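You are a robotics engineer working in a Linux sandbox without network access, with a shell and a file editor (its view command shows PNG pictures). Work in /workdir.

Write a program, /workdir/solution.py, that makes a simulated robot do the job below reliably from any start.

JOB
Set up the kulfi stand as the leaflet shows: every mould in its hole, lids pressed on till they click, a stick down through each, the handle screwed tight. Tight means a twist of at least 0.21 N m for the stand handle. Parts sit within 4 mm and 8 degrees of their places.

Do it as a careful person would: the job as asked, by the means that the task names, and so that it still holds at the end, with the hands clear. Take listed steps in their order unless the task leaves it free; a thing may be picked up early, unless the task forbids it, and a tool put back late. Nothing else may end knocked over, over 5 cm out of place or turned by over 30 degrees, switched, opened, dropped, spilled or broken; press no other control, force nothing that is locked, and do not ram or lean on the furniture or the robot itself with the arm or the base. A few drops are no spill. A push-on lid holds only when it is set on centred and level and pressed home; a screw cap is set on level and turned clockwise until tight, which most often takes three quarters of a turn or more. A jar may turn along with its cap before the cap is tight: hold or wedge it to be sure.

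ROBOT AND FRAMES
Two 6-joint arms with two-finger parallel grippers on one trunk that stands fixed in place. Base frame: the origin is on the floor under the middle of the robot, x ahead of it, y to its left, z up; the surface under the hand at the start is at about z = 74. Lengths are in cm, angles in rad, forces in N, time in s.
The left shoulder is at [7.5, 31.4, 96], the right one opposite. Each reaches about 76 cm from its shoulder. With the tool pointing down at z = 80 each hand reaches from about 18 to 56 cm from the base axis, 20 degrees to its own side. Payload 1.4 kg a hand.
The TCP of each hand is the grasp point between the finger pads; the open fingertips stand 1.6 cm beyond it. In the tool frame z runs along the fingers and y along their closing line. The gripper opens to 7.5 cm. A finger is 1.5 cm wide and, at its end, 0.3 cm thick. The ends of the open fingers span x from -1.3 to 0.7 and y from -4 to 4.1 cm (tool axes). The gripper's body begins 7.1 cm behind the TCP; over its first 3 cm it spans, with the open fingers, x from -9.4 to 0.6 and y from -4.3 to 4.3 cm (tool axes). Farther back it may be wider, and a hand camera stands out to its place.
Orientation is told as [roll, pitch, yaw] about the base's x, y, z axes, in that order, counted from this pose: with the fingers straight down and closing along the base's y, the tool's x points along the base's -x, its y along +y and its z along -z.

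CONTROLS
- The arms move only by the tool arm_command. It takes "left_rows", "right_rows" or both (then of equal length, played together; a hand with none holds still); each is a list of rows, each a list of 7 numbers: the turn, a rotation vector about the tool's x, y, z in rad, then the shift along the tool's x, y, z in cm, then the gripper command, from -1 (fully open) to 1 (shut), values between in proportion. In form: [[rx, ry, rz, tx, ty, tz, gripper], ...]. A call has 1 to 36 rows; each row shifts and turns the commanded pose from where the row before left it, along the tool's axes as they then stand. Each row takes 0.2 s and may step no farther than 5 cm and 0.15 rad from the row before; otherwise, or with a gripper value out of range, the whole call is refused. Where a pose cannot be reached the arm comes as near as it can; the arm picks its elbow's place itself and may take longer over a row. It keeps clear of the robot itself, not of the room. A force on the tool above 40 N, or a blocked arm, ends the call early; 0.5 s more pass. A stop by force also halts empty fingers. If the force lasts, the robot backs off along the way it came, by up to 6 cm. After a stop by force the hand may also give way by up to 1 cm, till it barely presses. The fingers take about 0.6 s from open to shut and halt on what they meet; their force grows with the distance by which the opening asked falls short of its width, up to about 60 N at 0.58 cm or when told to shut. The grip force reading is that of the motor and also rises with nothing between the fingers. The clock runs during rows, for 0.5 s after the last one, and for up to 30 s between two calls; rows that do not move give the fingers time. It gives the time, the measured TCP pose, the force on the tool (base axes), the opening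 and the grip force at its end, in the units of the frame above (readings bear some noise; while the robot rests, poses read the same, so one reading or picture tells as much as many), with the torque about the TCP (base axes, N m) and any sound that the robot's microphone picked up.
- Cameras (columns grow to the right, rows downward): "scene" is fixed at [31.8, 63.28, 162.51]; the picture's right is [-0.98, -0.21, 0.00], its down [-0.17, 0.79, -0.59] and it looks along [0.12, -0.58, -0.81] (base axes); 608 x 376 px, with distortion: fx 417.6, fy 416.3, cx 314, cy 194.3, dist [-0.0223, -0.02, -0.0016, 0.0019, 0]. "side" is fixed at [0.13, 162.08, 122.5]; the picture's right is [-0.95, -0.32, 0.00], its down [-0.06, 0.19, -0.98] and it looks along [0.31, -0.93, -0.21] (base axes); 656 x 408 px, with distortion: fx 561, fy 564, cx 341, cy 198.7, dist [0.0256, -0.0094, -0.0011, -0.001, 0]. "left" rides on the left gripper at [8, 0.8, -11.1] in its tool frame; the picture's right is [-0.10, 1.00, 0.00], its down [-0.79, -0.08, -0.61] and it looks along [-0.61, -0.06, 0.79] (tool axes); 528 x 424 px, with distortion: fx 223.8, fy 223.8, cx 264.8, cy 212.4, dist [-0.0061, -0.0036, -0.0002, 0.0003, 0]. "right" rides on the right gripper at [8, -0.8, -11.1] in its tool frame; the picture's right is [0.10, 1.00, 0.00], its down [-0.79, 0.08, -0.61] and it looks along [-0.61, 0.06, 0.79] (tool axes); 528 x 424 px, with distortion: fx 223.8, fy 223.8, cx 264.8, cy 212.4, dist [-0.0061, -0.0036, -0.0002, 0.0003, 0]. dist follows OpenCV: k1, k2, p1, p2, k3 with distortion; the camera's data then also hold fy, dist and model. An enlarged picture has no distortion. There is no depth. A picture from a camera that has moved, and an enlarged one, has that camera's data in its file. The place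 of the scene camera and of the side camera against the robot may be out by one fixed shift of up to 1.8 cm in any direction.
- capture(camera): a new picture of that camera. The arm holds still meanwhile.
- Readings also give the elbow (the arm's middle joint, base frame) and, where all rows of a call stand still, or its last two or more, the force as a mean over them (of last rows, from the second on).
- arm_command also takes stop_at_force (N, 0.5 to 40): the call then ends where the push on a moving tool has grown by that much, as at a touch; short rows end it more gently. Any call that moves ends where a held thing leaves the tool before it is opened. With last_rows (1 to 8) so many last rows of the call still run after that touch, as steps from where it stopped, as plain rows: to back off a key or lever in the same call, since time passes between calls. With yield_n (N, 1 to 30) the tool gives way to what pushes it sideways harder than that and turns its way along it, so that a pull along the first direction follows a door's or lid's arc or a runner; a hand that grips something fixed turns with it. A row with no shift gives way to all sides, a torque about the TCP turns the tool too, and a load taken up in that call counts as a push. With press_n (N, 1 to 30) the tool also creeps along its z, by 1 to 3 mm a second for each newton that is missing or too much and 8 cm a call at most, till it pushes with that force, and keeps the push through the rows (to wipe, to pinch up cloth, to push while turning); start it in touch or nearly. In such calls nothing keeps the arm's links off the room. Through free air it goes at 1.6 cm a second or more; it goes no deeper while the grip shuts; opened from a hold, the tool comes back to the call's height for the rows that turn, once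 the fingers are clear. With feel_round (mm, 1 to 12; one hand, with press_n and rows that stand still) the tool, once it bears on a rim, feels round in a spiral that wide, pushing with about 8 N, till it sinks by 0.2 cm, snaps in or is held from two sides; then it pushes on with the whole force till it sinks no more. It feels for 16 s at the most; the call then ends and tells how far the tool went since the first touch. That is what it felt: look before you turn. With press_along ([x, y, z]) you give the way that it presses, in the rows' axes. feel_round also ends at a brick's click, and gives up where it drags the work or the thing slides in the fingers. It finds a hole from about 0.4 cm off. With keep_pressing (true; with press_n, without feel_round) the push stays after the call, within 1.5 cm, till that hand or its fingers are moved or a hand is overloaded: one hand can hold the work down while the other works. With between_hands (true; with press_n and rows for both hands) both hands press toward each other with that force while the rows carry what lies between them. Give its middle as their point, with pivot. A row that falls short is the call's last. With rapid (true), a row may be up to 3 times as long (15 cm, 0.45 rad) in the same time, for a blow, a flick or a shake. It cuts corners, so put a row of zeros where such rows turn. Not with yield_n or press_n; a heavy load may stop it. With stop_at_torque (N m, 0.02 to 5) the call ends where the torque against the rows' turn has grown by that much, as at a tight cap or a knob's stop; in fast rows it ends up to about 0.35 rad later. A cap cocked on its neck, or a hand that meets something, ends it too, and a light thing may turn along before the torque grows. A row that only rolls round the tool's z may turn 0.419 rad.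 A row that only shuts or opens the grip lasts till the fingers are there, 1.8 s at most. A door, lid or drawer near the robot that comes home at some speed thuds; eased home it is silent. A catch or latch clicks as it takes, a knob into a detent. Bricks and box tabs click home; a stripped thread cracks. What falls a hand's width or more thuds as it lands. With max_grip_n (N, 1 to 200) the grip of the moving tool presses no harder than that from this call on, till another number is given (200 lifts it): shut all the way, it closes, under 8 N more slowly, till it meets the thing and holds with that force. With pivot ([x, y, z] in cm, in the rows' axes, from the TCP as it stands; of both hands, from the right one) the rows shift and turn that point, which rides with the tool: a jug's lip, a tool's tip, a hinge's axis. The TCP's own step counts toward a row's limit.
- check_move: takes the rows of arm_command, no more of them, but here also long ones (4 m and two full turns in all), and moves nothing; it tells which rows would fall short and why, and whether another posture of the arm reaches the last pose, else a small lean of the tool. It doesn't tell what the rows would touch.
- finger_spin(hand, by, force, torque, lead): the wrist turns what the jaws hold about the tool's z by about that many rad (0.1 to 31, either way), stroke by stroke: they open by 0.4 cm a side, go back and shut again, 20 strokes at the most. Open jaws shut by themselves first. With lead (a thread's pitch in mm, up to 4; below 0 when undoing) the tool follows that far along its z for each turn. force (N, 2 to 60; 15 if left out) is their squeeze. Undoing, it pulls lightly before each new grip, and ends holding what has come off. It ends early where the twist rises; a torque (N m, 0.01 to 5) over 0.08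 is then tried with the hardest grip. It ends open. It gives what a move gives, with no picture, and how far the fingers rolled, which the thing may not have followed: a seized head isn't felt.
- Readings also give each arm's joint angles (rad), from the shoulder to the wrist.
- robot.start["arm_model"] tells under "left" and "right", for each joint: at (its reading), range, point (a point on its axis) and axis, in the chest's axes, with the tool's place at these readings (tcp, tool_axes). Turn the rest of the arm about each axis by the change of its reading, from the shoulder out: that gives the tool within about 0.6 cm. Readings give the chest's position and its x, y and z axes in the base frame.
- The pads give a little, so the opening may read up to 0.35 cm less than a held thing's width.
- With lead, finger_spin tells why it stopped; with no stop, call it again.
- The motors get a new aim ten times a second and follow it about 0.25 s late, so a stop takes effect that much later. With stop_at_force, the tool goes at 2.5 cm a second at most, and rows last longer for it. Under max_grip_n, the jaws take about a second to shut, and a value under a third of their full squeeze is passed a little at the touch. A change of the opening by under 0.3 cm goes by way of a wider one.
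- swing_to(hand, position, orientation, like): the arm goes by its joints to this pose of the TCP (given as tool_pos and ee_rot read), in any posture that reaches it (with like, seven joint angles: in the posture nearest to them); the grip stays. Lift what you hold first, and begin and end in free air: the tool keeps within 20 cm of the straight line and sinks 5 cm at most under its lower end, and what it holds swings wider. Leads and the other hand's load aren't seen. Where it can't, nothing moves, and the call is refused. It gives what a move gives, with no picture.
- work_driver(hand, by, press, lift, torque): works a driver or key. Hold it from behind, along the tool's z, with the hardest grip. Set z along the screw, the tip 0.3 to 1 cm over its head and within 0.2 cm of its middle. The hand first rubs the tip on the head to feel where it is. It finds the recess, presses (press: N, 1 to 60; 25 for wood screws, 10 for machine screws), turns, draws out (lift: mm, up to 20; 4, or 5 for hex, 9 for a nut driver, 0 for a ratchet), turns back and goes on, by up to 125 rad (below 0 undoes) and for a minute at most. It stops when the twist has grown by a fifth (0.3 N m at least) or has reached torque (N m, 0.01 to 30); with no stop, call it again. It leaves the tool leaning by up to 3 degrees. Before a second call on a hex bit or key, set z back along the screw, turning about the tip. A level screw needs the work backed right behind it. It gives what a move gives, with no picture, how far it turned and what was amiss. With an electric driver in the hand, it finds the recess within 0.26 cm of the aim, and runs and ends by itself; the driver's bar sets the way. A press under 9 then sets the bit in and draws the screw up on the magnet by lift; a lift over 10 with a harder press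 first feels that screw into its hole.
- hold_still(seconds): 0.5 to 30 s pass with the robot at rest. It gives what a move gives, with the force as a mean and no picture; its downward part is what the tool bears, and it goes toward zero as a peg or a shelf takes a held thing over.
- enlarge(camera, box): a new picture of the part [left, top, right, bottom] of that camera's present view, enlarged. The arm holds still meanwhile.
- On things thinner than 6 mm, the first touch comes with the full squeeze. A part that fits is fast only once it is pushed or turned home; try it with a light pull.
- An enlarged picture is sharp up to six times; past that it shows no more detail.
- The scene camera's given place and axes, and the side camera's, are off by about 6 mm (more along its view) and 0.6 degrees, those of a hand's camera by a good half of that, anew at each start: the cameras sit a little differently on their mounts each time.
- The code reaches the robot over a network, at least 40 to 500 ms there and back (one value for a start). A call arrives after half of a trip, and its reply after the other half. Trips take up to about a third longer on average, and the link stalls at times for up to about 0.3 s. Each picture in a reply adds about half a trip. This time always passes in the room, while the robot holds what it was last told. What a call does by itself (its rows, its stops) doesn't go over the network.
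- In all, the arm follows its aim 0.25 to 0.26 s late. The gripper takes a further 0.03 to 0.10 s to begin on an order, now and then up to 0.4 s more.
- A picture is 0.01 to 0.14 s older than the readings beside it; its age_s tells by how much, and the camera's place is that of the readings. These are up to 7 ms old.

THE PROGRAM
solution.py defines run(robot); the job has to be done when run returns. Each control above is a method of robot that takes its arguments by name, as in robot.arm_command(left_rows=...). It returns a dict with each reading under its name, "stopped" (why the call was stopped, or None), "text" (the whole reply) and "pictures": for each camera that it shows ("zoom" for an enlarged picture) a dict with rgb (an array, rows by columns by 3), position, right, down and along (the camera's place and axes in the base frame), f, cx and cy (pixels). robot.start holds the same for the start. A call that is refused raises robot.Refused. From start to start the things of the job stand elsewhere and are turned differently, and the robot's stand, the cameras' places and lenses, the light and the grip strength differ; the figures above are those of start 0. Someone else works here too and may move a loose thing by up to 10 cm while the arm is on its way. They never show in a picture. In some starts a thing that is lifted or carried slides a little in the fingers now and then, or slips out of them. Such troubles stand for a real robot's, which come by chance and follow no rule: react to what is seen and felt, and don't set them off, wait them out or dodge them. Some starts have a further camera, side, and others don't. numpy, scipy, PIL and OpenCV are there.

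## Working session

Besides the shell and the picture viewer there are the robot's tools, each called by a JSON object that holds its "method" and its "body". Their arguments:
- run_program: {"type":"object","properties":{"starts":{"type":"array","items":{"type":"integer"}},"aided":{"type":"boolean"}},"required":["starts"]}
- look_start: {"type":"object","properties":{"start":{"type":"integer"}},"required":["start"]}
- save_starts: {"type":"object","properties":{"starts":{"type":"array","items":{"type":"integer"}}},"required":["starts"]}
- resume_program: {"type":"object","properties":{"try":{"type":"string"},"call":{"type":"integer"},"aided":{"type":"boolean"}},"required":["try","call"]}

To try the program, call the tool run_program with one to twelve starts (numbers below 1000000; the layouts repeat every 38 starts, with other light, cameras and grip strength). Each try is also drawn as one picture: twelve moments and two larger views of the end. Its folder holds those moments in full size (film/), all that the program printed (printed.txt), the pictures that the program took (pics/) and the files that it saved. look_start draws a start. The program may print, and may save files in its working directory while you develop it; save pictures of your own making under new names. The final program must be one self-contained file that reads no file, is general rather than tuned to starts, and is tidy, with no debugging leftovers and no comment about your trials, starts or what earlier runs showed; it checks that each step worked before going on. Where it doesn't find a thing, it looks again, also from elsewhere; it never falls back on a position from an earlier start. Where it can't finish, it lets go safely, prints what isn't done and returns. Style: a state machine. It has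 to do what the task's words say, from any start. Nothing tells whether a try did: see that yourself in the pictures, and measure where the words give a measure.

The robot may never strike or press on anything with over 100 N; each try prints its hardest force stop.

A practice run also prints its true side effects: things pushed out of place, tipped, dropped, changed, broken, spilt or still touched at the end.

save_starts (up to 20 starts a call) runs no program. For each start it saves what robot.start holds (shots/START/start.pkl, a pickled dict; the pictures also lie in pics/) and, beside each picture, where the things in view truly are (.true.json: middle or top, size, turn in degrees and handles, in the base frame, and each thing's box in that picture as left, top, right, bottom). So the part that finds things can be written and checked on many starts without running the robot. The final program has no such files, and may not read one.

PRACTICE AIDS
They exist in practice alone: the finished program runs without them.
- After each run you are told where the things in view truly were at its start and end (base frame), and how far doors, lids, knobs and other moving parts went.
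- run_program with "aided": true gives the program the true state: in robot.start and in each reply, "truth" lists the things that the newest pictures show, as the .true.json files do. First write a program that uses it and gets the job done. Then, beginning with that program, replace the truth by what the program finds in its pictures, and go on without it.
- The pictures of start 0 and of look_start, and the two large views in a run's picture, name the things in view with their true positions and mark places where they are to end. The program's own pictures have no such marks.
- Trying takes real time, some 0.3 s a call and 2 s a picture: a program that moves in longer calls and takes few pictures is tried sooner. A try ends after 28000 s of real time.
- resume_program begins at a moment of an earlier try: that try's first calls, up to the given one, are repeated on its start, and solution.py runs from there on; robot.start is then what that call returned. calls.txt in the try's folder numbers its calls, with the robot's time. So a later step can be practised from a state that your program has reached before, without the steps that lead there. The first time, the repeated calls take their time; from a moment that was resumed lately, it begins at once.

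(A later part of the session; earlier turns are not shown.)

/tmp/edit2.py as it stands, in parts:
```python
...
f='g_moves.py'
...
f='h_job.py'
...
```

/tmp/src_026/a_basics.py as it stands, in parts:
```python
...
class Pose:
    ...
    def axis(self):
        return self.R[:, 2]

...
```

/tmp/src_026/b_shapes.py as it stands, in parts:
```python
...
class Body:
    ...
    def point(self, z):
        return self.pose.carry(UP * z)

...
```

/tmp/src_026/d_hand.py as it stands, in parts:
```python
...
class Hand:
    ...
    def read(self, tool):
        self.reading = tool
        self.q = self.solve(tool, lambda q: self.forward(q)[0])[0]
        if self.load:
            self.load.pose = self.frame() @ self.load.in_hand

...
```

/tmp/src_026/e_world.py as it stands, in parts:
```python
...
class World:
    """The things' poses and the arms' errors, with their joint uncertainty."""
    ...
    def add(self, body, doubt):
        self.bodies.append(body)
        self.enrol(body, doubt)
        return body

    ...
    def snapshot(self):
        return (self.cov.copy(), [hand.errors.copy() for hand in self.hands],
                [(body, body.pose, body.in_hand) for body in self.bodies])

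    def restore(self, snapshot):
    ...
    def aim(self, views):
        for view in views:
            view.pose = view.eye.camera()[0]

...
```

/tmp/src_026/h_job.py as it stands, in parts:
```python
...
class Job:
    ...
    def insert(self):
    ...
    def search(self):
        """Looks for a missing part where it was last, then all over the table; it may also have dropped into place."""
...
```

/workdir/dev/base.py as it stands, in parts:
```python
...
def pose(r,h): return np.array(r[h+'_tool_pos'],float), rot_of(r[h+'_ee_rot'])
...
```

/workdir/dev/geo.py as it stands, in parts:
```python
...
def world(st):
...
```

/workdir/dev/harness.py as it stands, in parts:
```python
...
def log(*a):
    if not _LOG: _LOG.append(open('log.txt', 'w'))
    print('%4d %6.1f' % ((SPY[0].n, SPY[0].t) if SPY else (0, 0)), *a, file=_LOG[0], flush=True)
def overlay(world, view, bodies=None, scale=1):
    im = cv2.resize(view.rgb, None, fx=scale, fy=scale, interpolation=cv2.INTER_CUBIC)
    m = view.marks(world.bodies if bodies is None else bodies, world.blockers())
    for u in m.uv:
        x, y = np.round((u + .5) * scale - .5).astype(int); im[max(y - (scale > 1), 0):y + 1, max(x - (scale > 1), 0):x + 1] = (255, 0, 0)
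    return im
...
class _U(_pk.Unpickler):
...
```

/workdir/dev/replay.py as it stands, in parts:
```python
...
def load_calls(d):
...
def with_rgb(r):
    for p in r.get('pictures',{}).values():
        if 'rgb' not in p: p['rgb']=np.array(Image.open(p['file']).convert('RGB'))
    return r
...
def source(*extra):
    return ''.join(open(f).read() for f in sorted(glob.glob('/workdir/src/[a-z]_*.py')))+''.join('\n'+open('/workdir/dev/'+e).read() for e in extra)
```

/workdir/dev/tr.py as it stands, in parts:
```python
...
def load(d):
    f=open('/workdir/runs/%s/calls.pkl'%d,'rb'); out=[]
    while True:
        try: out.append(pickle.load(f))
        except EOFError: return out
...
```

```bash
cd /workdir && for s in 39 40 41 42 43 44; do echo "=== $s"; grep -E "DEV|TROUBLE|found|choose fallen|berth|seated stick|Traceback|Error" runs/026_start$s/log.txt | cut -c1-150; done
```

```text
=== 39
  70  149.6 DEV DROP mould 2 21
  70  149.6 TROUBLE aim the mould slipped out of the left hand
  79  173.4 found mould [36.97 17.45 75.33] [ 0.98 -0.2   0.09] 
 133  270.3 DEV DROP lid 7 21
 133  270.3 TROUBLE aim the lid slipped out of the right hand
 139  279.4 found lid [ 43.38 -18.4   75.5 ] [ 0.02 -0.02  1.  ] 
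 200  367.5 DEV DROP stick 6 12
 200  367.5 TROUBLE aim the stick slipped out of the left hand
 207  382.5 found stick [45.63 -2.82 74.69] [ 0.57  0.82 -0.03] 
 207  382.5 choose fallen stick [45.63 -2.82 74.69] [ 0.57  0.82 -0.03] left [-12.  70.   0.]
 237  435.3 seated stick [ 0.26  0.03 -0.02] miss 0.05 tilt 1.9 support 0.87
 264  466.8 seated stick [ 0.1  -0.01  0.01] miss 0.06 tilt 0.3 support 0.91
 273  489.7 DEV DROP handle 2 16
 273  489.7 TROUBLE aim the handle slipped out of the right hand
 279  498.8 found handle [51.5  -4.48 73.89] [ 0.97 -0.23  0.09] 
 279  498.8 TROUBLE choose no hand gets at a handle
 285  512.5 found handle [ 47.97 -13.77  76.07] [0.97 0.18 0.13] 
 285  512.5 choose fallen handle [ 47.97 -13.77  76.07] [0.97 0.18 0.13] right [  0. 105.   0.]
 293  538.3 TROUBLE pick_fallen the fingers did not close on the handle as they should
 300  550.7 found handle [ 57.41 -12.08  76.04] [-0.97 -0.22  0.08] 
 300  550.7 choose fallen handle [ 57.41 -12.08  76.04] [-0.97 -0.22  0.08] right [  0.  62. 180.]
 308  577.5 berth [ 54.  -20.5  75.2] [0. 0. 1.]
=== 40
 108  228.3 DEV DROP lid 9 18
 108  228.3 TROUBLE aim the lid slipped out of the right hand
 114  237.9 found lid [46.28 -1.07 73.93] [ 0.07 -0.05  1.  ] 
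 123  251.3 TROUBLE pick the fingers did not get down to the lid
 129  258.4 found lid [46.2  -0.77 73.88] [ 0.04 -0.05  1.  ] 
 143  278.2 TROUBLE aim the stand is not where it was
 157  311.8 TROUBLE aim the stand is not where it was
 171  344.4 TROUBLE aim the stand is not where it was
=== 41
  62  154.1 DEV DROP mould 4 19
  62  154.1 TROUBLE aim the mould slipped out of the left hand
  68  163.5 found mould [36.8  30.08 75.15] [0.02 0.01 1.  ] 
 118  266.7 DEV DROP lid 1 20
 118  266.7 TROUBLE aim the lid slipped out of the right hand
 124  276.5 found lid [ 33.15 -25.06  75.13] [ 0. -0.  1.] 
 179  370.1 DEV DROP stick 2 14
 179  370.1 TROUBLE aim the stick slipped out of the left hand
 185  379.4 found stick [46.83  6.26 74.52] [ 0.37  0.93 -0.03] 
 185  379.4 choose fallen stick [46.83  6.26 74.52] [ 0.37  0.93 -0.03] left [ 0. 90.  0.]
 195  406.1 berth [35.57 36.81 75.48] [-0.24 -0.97  0.  ]
 204  422.7 choose fallen stick [35.73 36.75 75.48] [-0.24 -0.97  0.  ] left [  0.  70. 180.]
 216  442.6 berth [35.57 36.81 75.48] [-0.24 -0.97  0.  ]
 226  455.5 choose fallen stick [35.51 36.86 75.48] [-0.24 -0.97  0.  ] left [  0.  62. 180.]
 238  471.4 berth [35.23 21.62 75.48] [-0.19  0.98  0.  ]
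 248  488.9 choose fallen stick [35.26 21.62 75.48] [-0.19  0.98  0.  ] left [  0.  62. 180.]
 258  504.2 berth [39.66 36.18 75.48] [-0.49 -0.87  0.  ]
 268  521.5 choose fallen stick [39.61 36.18 75.48] [-0.49 -0.87  0.  ] left [ 0. 62.  0.]
 302  572.2 seated stick [0.05 0.04 0.01] miss 0.05 tilt 0.1 support 0.88
 326  606.0 seated stick [-0.03  0.01  0.01] miss 0.04 tilt 0.1 support 0.92
 335  632.5 DEV DROP handle 8 15
 335  632.5 TROUBLE aim the handle slipped out of the right hand
 347  674.4 found handle [49.14 -4.08 74.68] [ 1.   -0.01  0.02] 
 347  674.4 TROUBLE choose no hand gets at a handle
 359  725.8 found handle [40.83 -4.35 75.08] [0.54 0.84 0.03] 
 359  725.8 TROUBLE choose no hand gets at a handle
 365  746.1 found handle [48.16 -3.97 74.8 ] [ 1.   -0.02  0.03] 
 365  746.1 TROUBLE choose no hand gets at a handle
 371  767.6 found handle [41.56 -6.43 75.  ] [0.5  0.86 0.05] 
 371  767.6 TROUBLE choose no hand gets at a handle
=== 42
  66  147.3 DEV DROP mould 7 18
  66  147.3 TROUBLE aim the mould slipped out of the left hand
  75  167.1 found mould [46.45 26.36 76.46] [-0.33  0.94  0.09] 
 132  270.4 DEV DROP lid 6 18
 132  270.4 TROUBLE aim the lid slipped out of the right hand
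 171  360.7 TROUBLE search a lid is nowhere to be seen
 211  460.5 TROUBLE search a lid is nowhere to be seen
 251  555.1 TROUBLE search a lid is nowhere to be seen
 291  657.4 TROUBLE search a lid is nowhere to be seen
 291  657.4 DEV GIVE UP lid
 351  749.5 DEV DROP stick 3 14
 351  749.5 TROUBLE aim the stick slipped out of the left hand
 357  758.3 found stick [48.14  4.86 74.57] [ 0.18  0.98 -0.03] 
 357  758.3 choose fallen stick [48.14  4.86 74.57] [ 0.18  0.98 -0.03] left [ 0. 90.  0.]
 364  780.4 berth [35.57 36.81 75.48] [-0.24 -0.97  0.  ]
 374  796.6 choose fallen stick [35.58 36.75 75.48] [-0.24 -0.97  0.  ] left [  0.  62. 180.]
 386  816.6 berth [35.57 36.81 75.48] [-0.24 -0.97  0.  ]
 396  827.4 choose fallen stick [35.6  36.85 75.48] [-0.24 -0.97  0.  ] left [  0.  62. 180.]
 408  842.3 berth [35.57 36.81 75.48] [-0.24 -0.97  0.  ]
 418  853.0 choose fallen stick [35.58 36.8  75.48] [-0.24 -0.97  0.  ] left [  0.  62. 180.]
 430  868.7 berth [35.57 36.81 75.48] [-0.24 -0.97  0.  ]
 441  880.5 choose fallen stick [35.52 36.79 75.48] [-0.24 -0.97  0.  ] left [  0.  62. 180.]
=== 43
  61  152.7 DEV DROP mould 4 15
  61  152.7 TROUBLE aim the mould slipped out of the left hand
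  67  162.4 found mould [36.97 18.06 74.04] [-0.01 -0.    1.  ] 
 120  269.2 DEV DROP lid 11 22
 120  269.2 TROUBLE aim the lid slipped out of the right hand
 157  361.0 TROUBLE search a lid is nowhere to be seen
 195  460.9 TROUBLE search a lid is nowhere to be seen
 233  561.9 TROUBLE search a lid is nowhere to be seen
 271  655.8 TROUBLE search a lid is nowhere to be seen
 271  655.8 DEV GIVE UP lid
 343  770.1 seated stick [0.07 0.03 0.01] miss 0.05 tilt 0.2 support 0.91
 370  810.7 seated stick [0.12 0.02 0.02] miss 0.08 tilt 0.3 support 0.90
 380  838.4 DEV DROP handle 9 17
 380  838.4 TROUBLE aim the handle slipped out of the right hand
 392  881.0 found handle [64.02 12.76 74.72] [ 0.14 -0.99  0.1 ] 
 392  881.0 TROUBLE choose no hand gets at a handle
 411  972.4 found handle [51.31 -6.22 74.8 ] [ 1.    0.03 -0.01] 
 411  972.4 TROUBLE choose no hand gets at a handle
 417  988.1 found handle [36.23 -2.89 75.  ] [0.92 0.4  0.04] 
 417  988.1 TROUBLE choose no hand gets at a handle
 423 1004.6 found handle [35.68 -3.46 75.05] [0.98 0.21 0.06] 
 423 1004.6 TROUBLE choose no hand gets at a handle
=== 44
  61  152.5 DEV DROP mould 12 22
  61  152.5 TROUBLE aim the mould slipped out of the left hand
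  71  180.7 found mould [43.31 16.22 75.26] [ 0.33 -0.94  0.09] 
 124  285.6 TROUBLE pick the lid is not where it should be
 130  296.2 found lid [ 42.47 -29.23  75.28] [-0.   -0.05  1.  ] 
 139  320.0 DEV DROP lid 15 20
 139  320.0 TROUBLE aim the lid slipped out of the right hand
 146  333.6 found lid [40.88  9.01 79.48] [ 0.01 -0.04  1.  ] 
 209  442.9 DEV DROP stick 5 11
 209  442.9 TROUBLE aim the stick slipped out of the left hand
 216  458.7 found stick [38.33 -2.52 79.98] [ 0.39  0.92 -0.01] 
 241  509.3 seated stick [0.09 0.01 0.01] miss 0.07 tilt 0.1 support 0.88
 265  547.5 seated stick [-0.05  0.04  0.02] miss 0.02 tilt 0.3 support 0.89
 279  577.9 DEV DROP handle 6 17
 279  577.9 TROUBLE aim the handle slipped out of the right hand
 285  587.8 found handle [49.15 -3.64 76.21] [-1.   -0.03  0.05] 
 285  587.8 TROUBLE choose no hand gets at a handle
 291  605.1 found handle [49.32 -3.57 74.59] [-0.99  0.02  0.1 ] 
 291  605.1 TROUBLE choose no hand gets at a handle
 297  623.4 found handle [50.2  -3.04 74.68] [-1.   -0.04  0.07] 
 297  623.4 TROUBLE choose no hand gets at a handle
 303  643.4 found handle [50.44 -4.86 75.97] [-1.   -0.    0.08] 
 303  643.4 TROUBLE choose no hand gets at a handle
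```

```bash
cd /workdir && grep -H -E "SLIP" runs/02[2-5]_*/log.txt | cut -c1-150; for s in 42 43 35 40 34 44; do python - <<EOF
import sys; sys.path.insert(0,'dev')
from tr import load
import numpy as np
C=load('026_start$s')
EOF
done; cat dev/tr.py; ls runs/026_start42/film
```

```text
runs/022_start12/log.txt: 485  588.5    SLIP handle [59.82 -8.95 76.04] 0.0 2.57
runs/023_start4/log.txt: 442  707.6    SLIP handle [50.08 -3.25 86.13] 0.0 2.78
runs/025_start23/log.txt: 188  258.1    SLIP mould [39.27 23.77 84.67] 2.16 4.22
runs/025_start24/log.txt: 149  269.5    SLIP mould [38.96 13.8  86.19] 2.34 4.27
import sys,pickle,numpy as np
np.set_printoptions(precision=2,suppress=True,linewidth=200)
def load(d):
    f=open('/workdir/runs/%s/calls.pkl'%d,'rb'); out=[]
    while True:
        try: out.append(pickle.load(f))
        except EOFError: return out
if __name__=='__main__':
    C=load(sys.argv[1]); a,b=int(sys.argv[2]),int(sys.argv[3]); key=sys.argv[4]
    last=None
    for i in range(a,min(b,len(C))):
        n,k,r=C[i]
        if 'truth' in r and n in('enlarge','capture'):
            s=[(t.get('centre'),t.get('yaw'),t.get('tilt')) for t in r['truth'] if key in t['name']]
            if s!=last: print(i,round(r.get('time',0),1),n,s)
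            last=s
00_0s.png
01_41s.png
02_70s.png
03_108s.png
04_156s.png
05_207s.png
06_295s.png
07_370s.png
08_532s.png
09_738s.png
10_819s.png
11_918s.png
```

```bash
cd /workdir && cat dev/mont.py; python - <<'EOF'
import cv2,glob,numpy as np
ims=[]
for s,n in ((42,138),(43,126),(35,45),(40,114),(34,297),(44,285)):
    fs=sorted(glob.glob(f'runs/026_start{s}/ov/*.jpg')); f=min(fs,key=lambda f:abs(int(f[-8:-4])-n)); print(f)
    im=cv2.imread(f); ims.append(im if im.shape[1]>600 else np.hstack([im,im*0]))
cv2.imwrite('/tmp/m.png',np.vstack([np.hstack(ims[i:i+2]) for i in (0,2,4)]))
EOF
```

```text
import sys,glob
from PIL import Image,ImageDraw
def mont(fs,out,cols=3,scale=1):
    ims=[Image.open(f) if isinstance(f,str) else Image.fromarray(f) for f in fs]
    if scale!=1: ims=[i.resize((int(i.width*scale),int(i.height*scale)),Image.LANCZOS) for i in ims]
    w=max(i.width for i in ims);h=max(i.height for i in ims)
    im=Image.new('RGB',(w*cols,h*((len(ims)+cols-1)//cols)))
    for k,i in enumerate(ims):
        im.paste(i,((k%cols)*w,(k//cols)*h))
        if isinstance(fs[k],str): ImageDraw.Draw(im).text(((k%cols)*w+3,(k//cols)*h+3),fs[k].split('/')[-1],fill=(255,255,0))
    im.save(out)
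if __name__=='__main__': mont(sys.argv[3:],sys.argv[1],int(sys.argv[2]))
runs/026_start42/ov/0138.jpg
runs/026_start43/ov/0126.jpg
runs/026_start35/ov/0045.jpg
runs/026_start40/ov/0114.jpg
runs/026_start34/ov/0297.jpg
runs/026_start44/ov/0285.jpg
```

View /tmp/m.png

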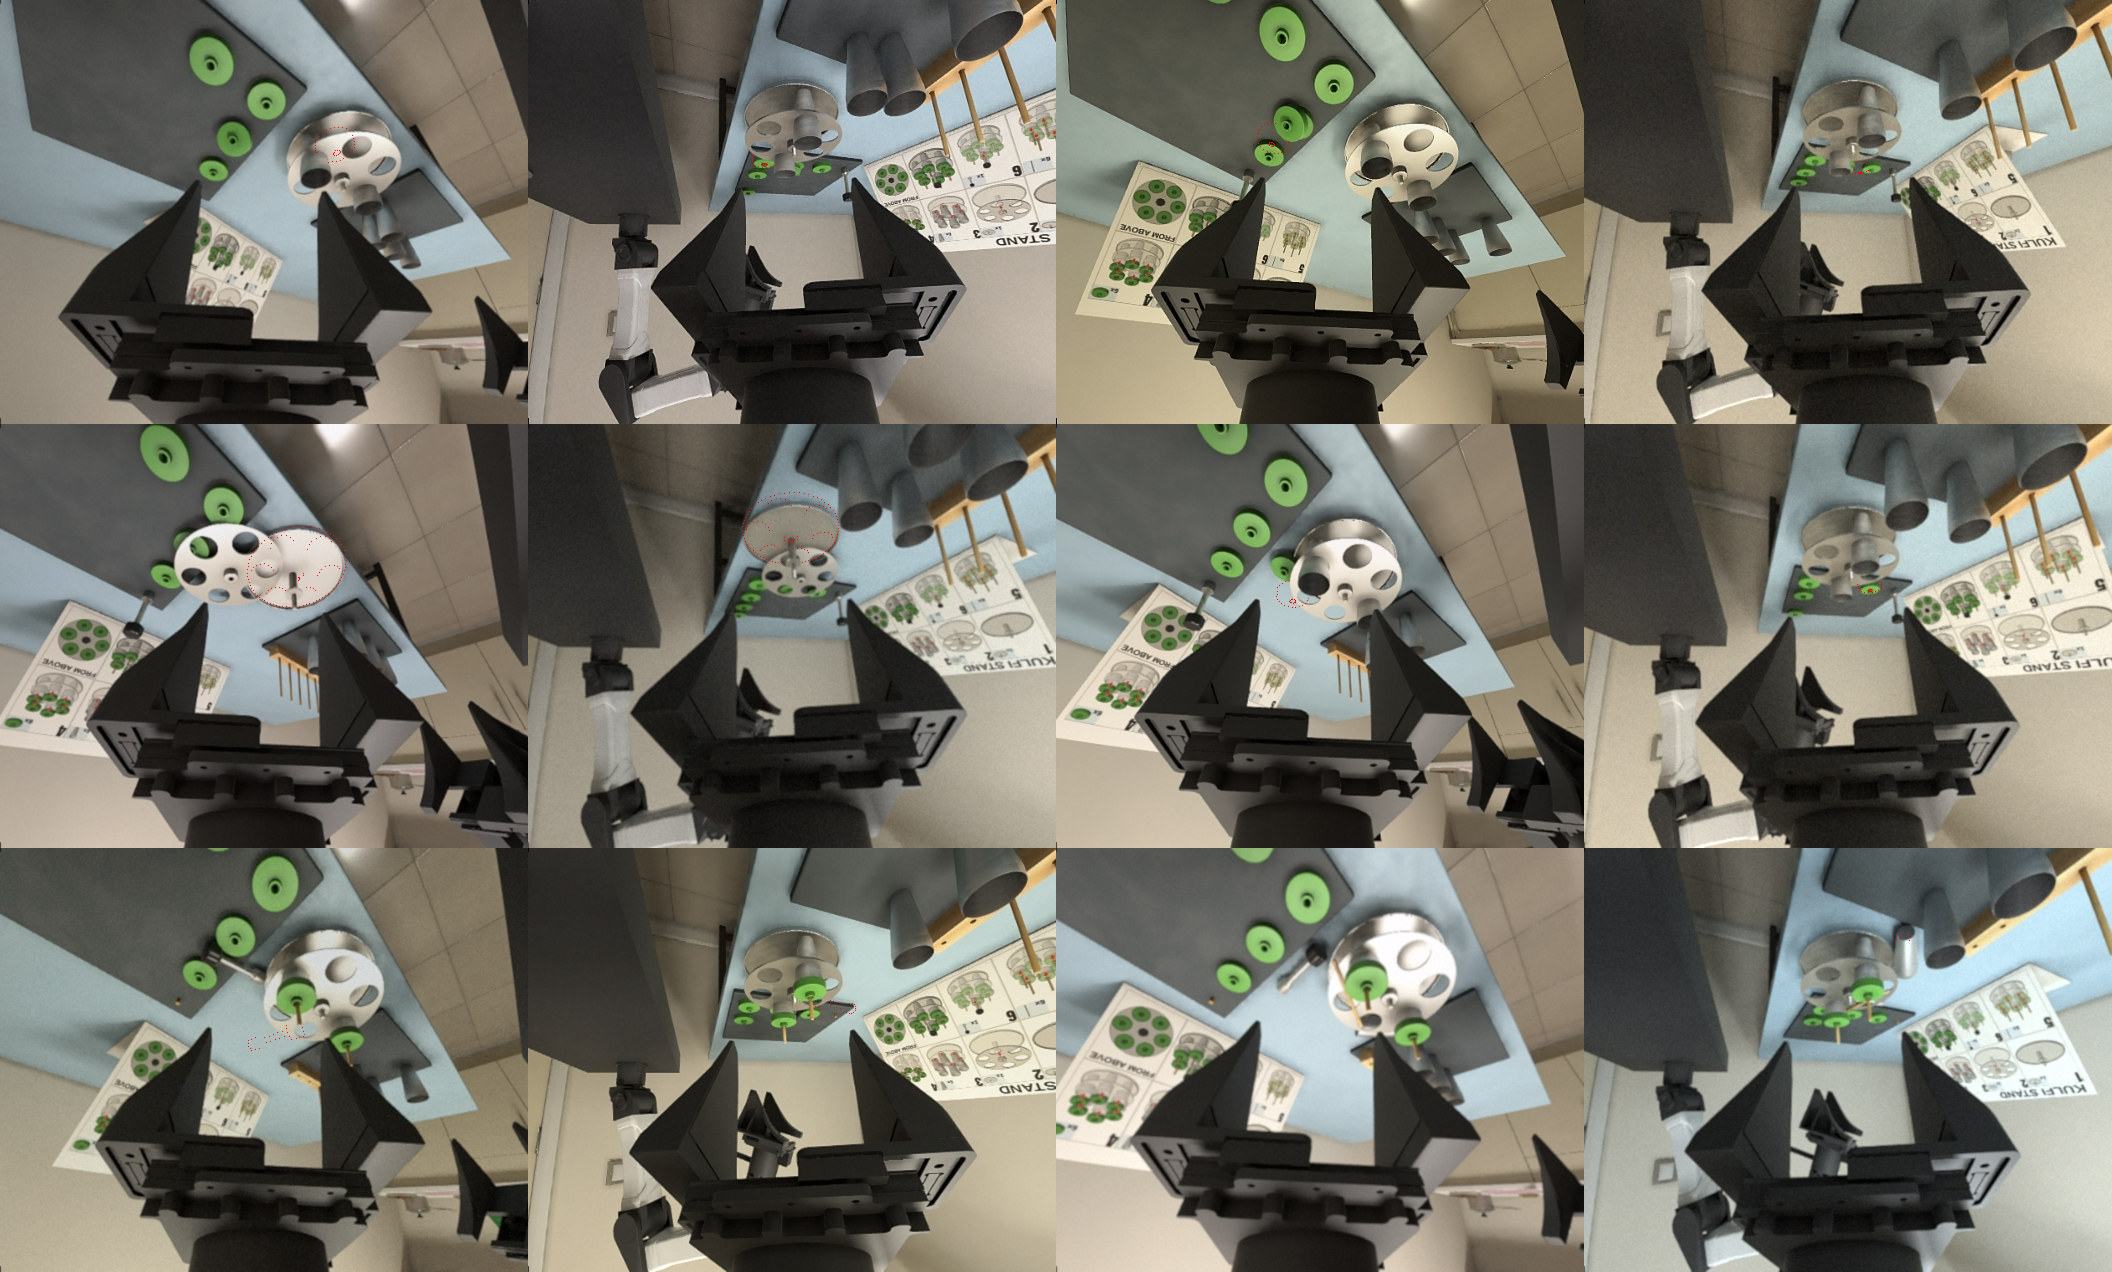

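```bash
cd /workdir && cat > dev/found.py <<'EOF'
import sys,re; sys.path.insert(0,'dev')
from tr import load
import numpy as np,glob
for d in sorted(glob.glob('runs/%s_start*'%sys.argv[1])):
    run=d[5:]; C=load(run); L=open(d+'/log.txt').read().split('\n')
    for i,l in enumerate(L):
        m=re.match(r'\s*(\d+)\s+\S+ found (\w+) \[(.*?)\] \[(.*?)\]',l)
        if not m: continue
        n=int(m[1]); kind=m[2]; p=np.array(m[3].split(),float); a=np.array(m[4].split(),float)
        mid=p+a*{'mould':4.4,'lid':1,'stick':6.5,'handle':4.8,'plate':.8}[kind]
        T=[t for j in range(max(n-4,1),n+1) for t in C[j][2].get('truth',[]) if t['name'].endswith(kind)]
        t=min(T,key=lambda t:np.linalg.norm(np.array(t['centre'])-mid),default=None)
        sc=sorted([(float(x.split()[-3]),x.split()[-1][0]) for x in L[max(i-80,0):i] if ' again ' in x and int(x.split()[0])==n],reverse=True)[:5]
        print(run[9:],n,kind,mid.round(1),a.round(1),'err %.1f tilt %s'%(np.linalg.norm(np.array(t['centre'])-mid),t.get('tilt')) if t else None,' '.join('%.2f%s'%s for s in sc))
EOF
python dev/found.py 026; python - <<'EOF'
import sys; sys.path.insert(0,'/workdir/dev')
from tr import load
C=load('026_start43'); print([t for t in C[125][2]['truth'] if 'lid' in t['name']][:8])
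C=load('026_start35'); print([t for t in C[44][2]['truth'] if 'plate' in t['name']][:8])
C=load('026_start40'); print([t for t in C[113][2]['truth'] if 'lid' in t['name'] or 'kulfi stand' in t['name']][:8])
EOF
```

```text
33 75 mould [31.4 23.6 76.9] [ 0.1 -1.   0.1] err 4.5 tilt 0 0.77F 0.75F 0.70F 0.59F 0.58T
33 85 mould [36.4 29.7 79.5] [0. 0. 1.] err 0.1 tilt 0 0.70F 0.53T 0.49F 0.48F 0.46F
33 143 lid [46.8 -7.7 76.4] [-0. -0.  1.] err 13.0 tilt 0 0.75F 0.73F 0.66F 0.57T 0.52F
33 151 lid [46.  -7.9 77.2] [-0.1 -0.   1. ] err 12.2 tilt 0 0.86F 0.76F 0.71F 0.61T 0.58T
33 181 lid [ 39.1 -25.4  76.2] [ 0. -0.  1.] err 11.6 tilt 0 0.80T 0.80T 0.75F 0.61F 0.09T
33 226 stick [35.6 -1.6 74.9] [ 0.8  0.6 -0.1] err 0.4 tilt 94 0.79T 0.42T 0.41F 0.38T 0.34F
34 76 mould [36.6 29.  79.5] [0. 0. 1.] err 0.3 tilt 0 0.72F 0.65F 0.62F 0.58F 0.57F
34 137 lid [ 42.6 -19.6  76.3] [ 0. -0.  1.] err 10.3 tilt 0 0.84F 0.79F 0.78T 0.77T 0.77F
34 203 stick [51.2  4.3 74.3] [ 0.5  0.9 -0. ] err 0.6 tilt 90 0.86T 0.86T 0.60T 0.58T 0.57T
34 297 handle [52.3 -4.4 74.9] [1. 0. 0.] None 0.56T 0.53T 0.53T 0.49T 0.43T
34 306 handle [41.6 -5.3 75.3] [-0.3  1.   0. ] None 0.54T 0.48T 0.42F 0.41T 0.39T
34 312 handle [41.3 -6.9 76.5] [ 0.3 -1.   0. ] None 0.61T 0.57T 0.50T 0.40T 0.38T
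34 318 handle [52.9 -4.5 74.9] [1. 0. 0.] None 0.56T 0.49F 0.48T 0.47T 0.41T
35 91 plate [45.9 -1.5 75.4] [-0.   0.1  1. ] err 1.5 tilt 10 0.50T 0.45F 0.44F 0.30T 0.22T
36 67 mould [37.4 21.4 79.6] [ 0. -0.  1.] err 0.6 tilt 0 0.65T 0.52T 0.52F 0.52F 0.46T
36 127 lid [ 36.  -25.3  76.2] [ 0. -0.  1.] err 7.5 tilt 0 0.75T 0.74T 0.73F 0.72T 0.71F
36 135 lid [ 44.1 -25.8  76.3] [ 0. -0.  1.] err 11.4 tilt 0 0.77F 0.77F 0.75T 0.74T 0.74F
36 201 stick [50.9 11.5 74.5] [-0.1  1.   0. ] err 0.8 tilt 90 0.85T 0.85T 0.65F 0.46T 0.40T
36 299 handle [54.9 -3.4 74.8] [1.  0.2 0. ] None 0.57T 0.43T 0.41T 0.40T 0.32T
36 305 handle [44.7 -0.1 75.2] [0.5 0.9 0. ] None 0.55T 0.52T 0.51T 0.43T 0.34T
36 311 handle [54.7 -3.2 74.7] [1.  0.2 0.1] None 0.55T 0.54T 0.47T 0.44T 0.40T
36 317 handle [44.8 -2.3 75.3] [0.5 0.9 0.1] None 0.56T 0.52T 0.47F 0.44T 0.34T
37 67 mould [42.2 18.8 79.6] [ 0. -0.  1.] err 0.3 tilt 0 0.74F 0.68T 0.56T 0.56F 0.52F
37 128 lid [43.7  6.3 80.5] [ 0. -0.  1.] err 16.5 tilt 0 0.75T 0.75T 0.20T 0.07T -0.01F
37 205 stick [53.2  8.2 74.4] [ 0.5  0.9 -0. ] err 0.3 tilt 90 0.86T 0.85T 0.60T 0.47T 0.36T
37 326 handle [52.6 -7.1 76.8] [-1.  -0.2 -0. ] None 0.67T 0.51T 0.42T 0.39T 0.39T
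38 50 plate [ 52.4 -24.6  76.1] [ 0. -0.  1.] err 1.0 tilt 0 0.79T 0.79T 0.35T 0.35T 0.30T
38 135 lid [ 45.2 -21.5  76.2] [ 0. -0.  1.] err 8.8 tilt 0 0.83F 0.79F 0.76T 0.76T 0.76F
38 197 stick [49.4  3.  74.4] [ 0.5  0.8 -0. ] err 1.2 tilt 90 0.78T 0.78T 0.56T 0.43T 0.39F
39 79 mould [41.3 16.6 75.7] [ 1.  -0.2  0.1] err 7.7 tilt 0 0.65F 0.60F 0.54F 0.53T 0.47T
39 139 lid [ 43.4 -18.4  76.5] [ 0. -0.  1.] err 8.7 tilt 0 0.85F 0.76T 0.75T 0.74F 0.74F
39 207 stick [49.3  2.5 74.5] [ 0.6  0.8 -0. ] err 0.5 tilt 90 0.84T 0.84T 0.51T 0.50T 0.43T
39 279 handle [56.2 -5.6 74.3] [ 1.  -0.2  0.1] None 0.50T 0.47T 0.47T 0.41T 0.40T
39 285 handle [ 52.6 -12.9  76.7] [1.  0.2 0.1] None 0.53T 0.47T 0.42T 0.42F 0.41T
39 300 handle [ 52.8 -13.1  76.4] [-1.  -0.2  0.1] None 0.68T 0.54T 0.46T 0.45T 0.45T
40 114 lid [46.4 -1.1 74.9] [ 0.1 -0.   1. ] err 14.2 tilt 0 0.86F 0.71T 0.33F 0.23T 0.20F
40 129 lid [46.2 -0.8 74.9] [ 0. -0.  1.] err 14.3 tilt 0 0.92F 0.85T 0.83F 0.78F 0.76F
41 68 mould [36.9 30.1 79.6] [0. 0. 1.] err 0.3 tilt 0 0.75F 0.71F 0.62F 0.52T 0.52T
41 124 lid [ 33.2 -25.1  76.1] [ 0. -0.  1.] err 7.7 tilt 0 0.78F 0.75T 0.75T 0.72F 0.70F
41 185 stick [49.2 12.3 74.3] [ 0.4  0.9 -0. ] err 0.3 tilt 90 0.82T 0.73T 0.49T 0.41T 0.35T
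41 347 handle [53.9 -4.1 74.8] [ 1. -0.  0.] None 0.54T 0.50T 0.41T 0.38T 0.26T
41 359 handle [43.4 -0.3 75.2] [0.5 0.8 0. ] None 0.55T 0.51T 0.49T 0.41T 0.39T
41 365 handle [53.  -4.1 74.9] [ 1. -0.  0.] None 0.60T 0.48T 0.46T 0.45T 0.43T
41 371 handle [44.  -2.3 75.2] [0.5 0.9 0. ] None 0.50T 0.47T 0.46T 0.40T 0.38T
42 75 mould [45.  30.5 76.9] [-0.3  0.9  0.1] err 4.6 tilt 0 0.63F 0.58F 0.55F 0.52F 0.51T
42 357 stick [49.3 11.2 74.4] [ 0.2  1.  -0. ] err 0.5 tilt 90 0.86T 0.84T 0.64T 0.58T 0.54T
43 67 mould [36.9 18.1 78.4] [-0. -0.  1.] err 0.6 tilt 0 0.71T 0.71T 0.55F 0.50T 0.42T
43 392 handle [64.7  8.  75.2] [ 0.1 -1.   0.1] None 0.56T 0.54T 0.51T 0.49T 0.48T
43 411 handle [56.1 -6.1 74.8] [ 1.  0. -0.] None 0.52T 0.43T 0.39F 0.35T 0.34T
43 417 handle [40.6 -1.  75.2] [0.9 0.4 0. ] None 0.69T 0.58T 0.50T 0.48T 0.45T
43 423 handle [40.4 -2.5 75.3] [1.  0.2 0.1] None 0.71T 0.49T 0.43T 0.36T 0.36T
44 71 mould [44.8 12.1 75.7] [ 0.3 -0.9  0.1] err 8.0 tilt 44 0.57T 0.53T 0.53T 0.43T 0.43T
44 130 lid [ 42.5 -29.3  76.3] [-0. -0.  1.] err 14.0 tilt 0 0.72F 0.71T 0.70T 0.66T 0.64F
44 146 lid [40.9  9.  80.5] [ 0. -0.  1.] err 17.7 tilt 0 0.70T 0.65T 0.16T 0.15T 0.14T
44 216 stick [40.9  3.5 79.9] [ 0.4  0.9 -0. ] err 1.9 tilt 90 0.79F 0.72T 0.72T 0.21F 0.19F
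44 285 handle [44.4 -3.8 76.4] [-1. -0.  0.] None 0.84F 0.56T 0.47T 0.44T 0.43T
44 291 handle [44.6 -3.5 75.1] [-1.   0.   0.1] None 0.50T 0.45T 0.40T 0.38T 0.38T
44 297 handle [45.4 -3.2 75. ] [-1.  -0.   0.1] None 0.68T 0.47T 0.47T 0.45T 0.44T
44 303 handle [45.6 -4.9 76.4] [-1.  -0.   0.1] None 0.58T 0.46T 0.45T 0.40T 0.39T
[{'name': 'mould lid', 'centre': [35.0, -9.2, 76.2], 'size': [5.0, 5.0, 2.0], 'yaw': -92.0, 'tilt': 0, 'foot_top_z': [75.2, 77.2]}, {'name': 'mould lid', 'centre': [34.7, -17.0, 76.2], 'size': [5.0, 5.0, 2.0], 'yaw': -92.0, 'tilt': 0, 'foot_top_z': [75.2, 77.2]}]
[{'name': 'holder plate', 'centre': [46.1, -1.9, 76.9], 'size': [17.2, 17.2, 1.6], 'yaw': -42.0, 'tilt': 10, 'foot_top_z': [74.1, 79.7]}]
[{'name': 'kulfi stand', 'centre': [38.8, 5.2, 78.1], 'size': [17.2, 17.2, 8.2], 'yaw': -94.0, 'tilt': 0, 'foot_top_z': [74.0, 82.2]}, {'name': 'mould lid', 'centre': [35.3, -10.0, 76.2], 'size': [5.0, 5.0, 2.0], 'yaw': -87.0, 'tilt': 0, 'foot_top_z': [75.2, 77.2]}, {'name': 'mould lid', 'centre': [35.7, -17.8, 76.2], 'size': [5.0, 5.0, 2.0], 'yaw': -87.0, 'tilt': 0, 'foot_top_z': [75.2, 77.2]}]
```

```bash
cd /workdir && export OMP_NUM_THREADS=1 && cat > dev/s1.py <<'EOF'
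# replays the looks of the recorded searches: s1.py run [first-looks-only]
import sys,os,glob,io,time; sys.path.insert(0,'/workdir/dev')
from replay import *
os.makedirs('/tmp/s1',exist_ok=True); os.chdir('/tmp/s1')
exec(source('harness.py'))
World.fit=_fit
LINES=[]
def log(*a): LINES.append(' '.join(map(str,a)))
class End(Exception): pass
class Strict:
    class Refused(Exception): pass
    def __init__(s,d): s.C=load_calls(d); s.start=s.C[0][2]; s.n=0; s.t=0
    def nxt(s):
        j=s.n+1
        while j<len(s.C) and s.C[j][0] not in('capture','enlarge'): j+=1
        if j>s.last: raise End
        return j
    def arm_command(s,**k):
        j=s.nxt()-1
        while s.C[j][0] in('capture','enlarge'): j-=1
        return s.C[j][2]
    def capture(s,**k):
        s.n=s.nxt(); return with_rgb(s.C[s.n][2])
    enlarge=capture
def searches(run,most=99):
    d='/workdir/runs/'+run; r=Strict(d); SPY[:]=[r]; cks=sorted(glob.glob(d+'/ck/*.pkl'))
    for i,f in enumerate(cks):
        if not f.endswith('_search.pkl'): continue
        job,state,r.n=_U(open(f,'rb')).load(); r.last=min([int(os.path.basename(g)[:4]) for g in cks if int(os.path.basename(g)[:4])>r.n],default=9999)
        yield r,job
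if __name__=='__main__':
    _fa=find_again; V='v' in sys.argv
    def find_again(world,views,kind,place,*a,**k):
        before=world.snapshot(); LINES.clear(); t=time.time(); b=_fa(world,views,kind,place,*a,**k)
        sc=sorted([(float(x.split()[-3]),x.split()[-1][0]) for x in LINES if ' again ' in x],reverse=True)[:5]
        print(run[9:],r.n,kind,place[:2].round(),'->',(b.point(b.shape.top/2).round(1),b.pose.axis.round(1)) if b else None,' '.join('%.2f%s'%s for s in sc),'%.0fs'%(time.time()-t),flush=True)
        if V: print('\n'.join(LINES))
        world.aim(views); cv2.imwrite('%s_%d.jpg'%(run[9:],r.n),np.hstack([overlay(world,v,[b] if b else None,2) for v in views])[...,::-1])
        world.restore(before); count[0]+=1
        if count[0]>=MOST: raise End
    MOST=int(os.environ.get('MOST',1)); ONLY=os.environ.get('KIND')
    for run in [a for a in sys.argv[1:] if a!='v']:
        seen=set()
        for r,job in searches(run):
            if ONLY and job.part.kind!=ONLY or (job.part.kind in seen and not os.environ.get('ALL')): continue
            count=[0]; seen.add(job.part.kind)
            try: job.search()
            except (End,Trouble): pass
EOF
python dev/s1.py 026_start33 026_start43 2>&1 | tail -20
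```

```text
Traceback (most recent call last):
  File "/workdir/dev/s1.py", line 44, in <module>
    for r,job in searches(run):
                 ~~~~~~~~^^^^^
  File "/workdir/dev/s1.py", line 29, in searches
    job,state,r.n=_U(open(f,'rb')).load(); r.last=min([int(os.path.basename(g)[:4]) for g in cks if int(os.path.basename(g)[:4])>r.n],default=9999)
                  ~~~~~~~~~~~~~~~~~~~~~^^
AttributeError: Can't get attribute 'Refused' on <module '__main__' from '/workdir/dev/s1.py'>
```

```bash
cd /workdir && export OMP_NUM_THREADS=1 && sed -i 's/^class End(Exception): pass/class End(Exception): pass\nclass Refused(Exception): pass/' dev/s1.py && python dev/s1.py 026_start33 026_start43 2>&1 | tail -20
```

```text
33 75 mould [36. 29.] -> (array([31.4, 23.6, 76.9]), array([ 0.1, -1. ,  0.1])) 0.77F 0.75F 0.70F 0.59F 0.58T 7s
33 143 lid [45. -3.] -> (array([46.8, -7.7, 76.4]), array([-0., -0.,  1.])) 0.75F 0.73F 0.66F 0.57T 0.52F 1s
33 223 stick [37.  1.] -> None 0.46T 0.42F 0.28F 0.27F 0.26T 6s
43 67 mould [38. 12.] -> (array([36.9, 18. , 78.4]), array([-0., -0.,  1.])) 0.71T 0.71T 0.55F 0.50T 0.42T 7s
43 126 lid [45. -4.] -> None 0.93F 0.78F 0.76F 0.74F 0.65F 1s
43 386 handle [40.  6.] -> None 0.47T 0.45T 0.38T 0.34T 0.33T 8s
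```

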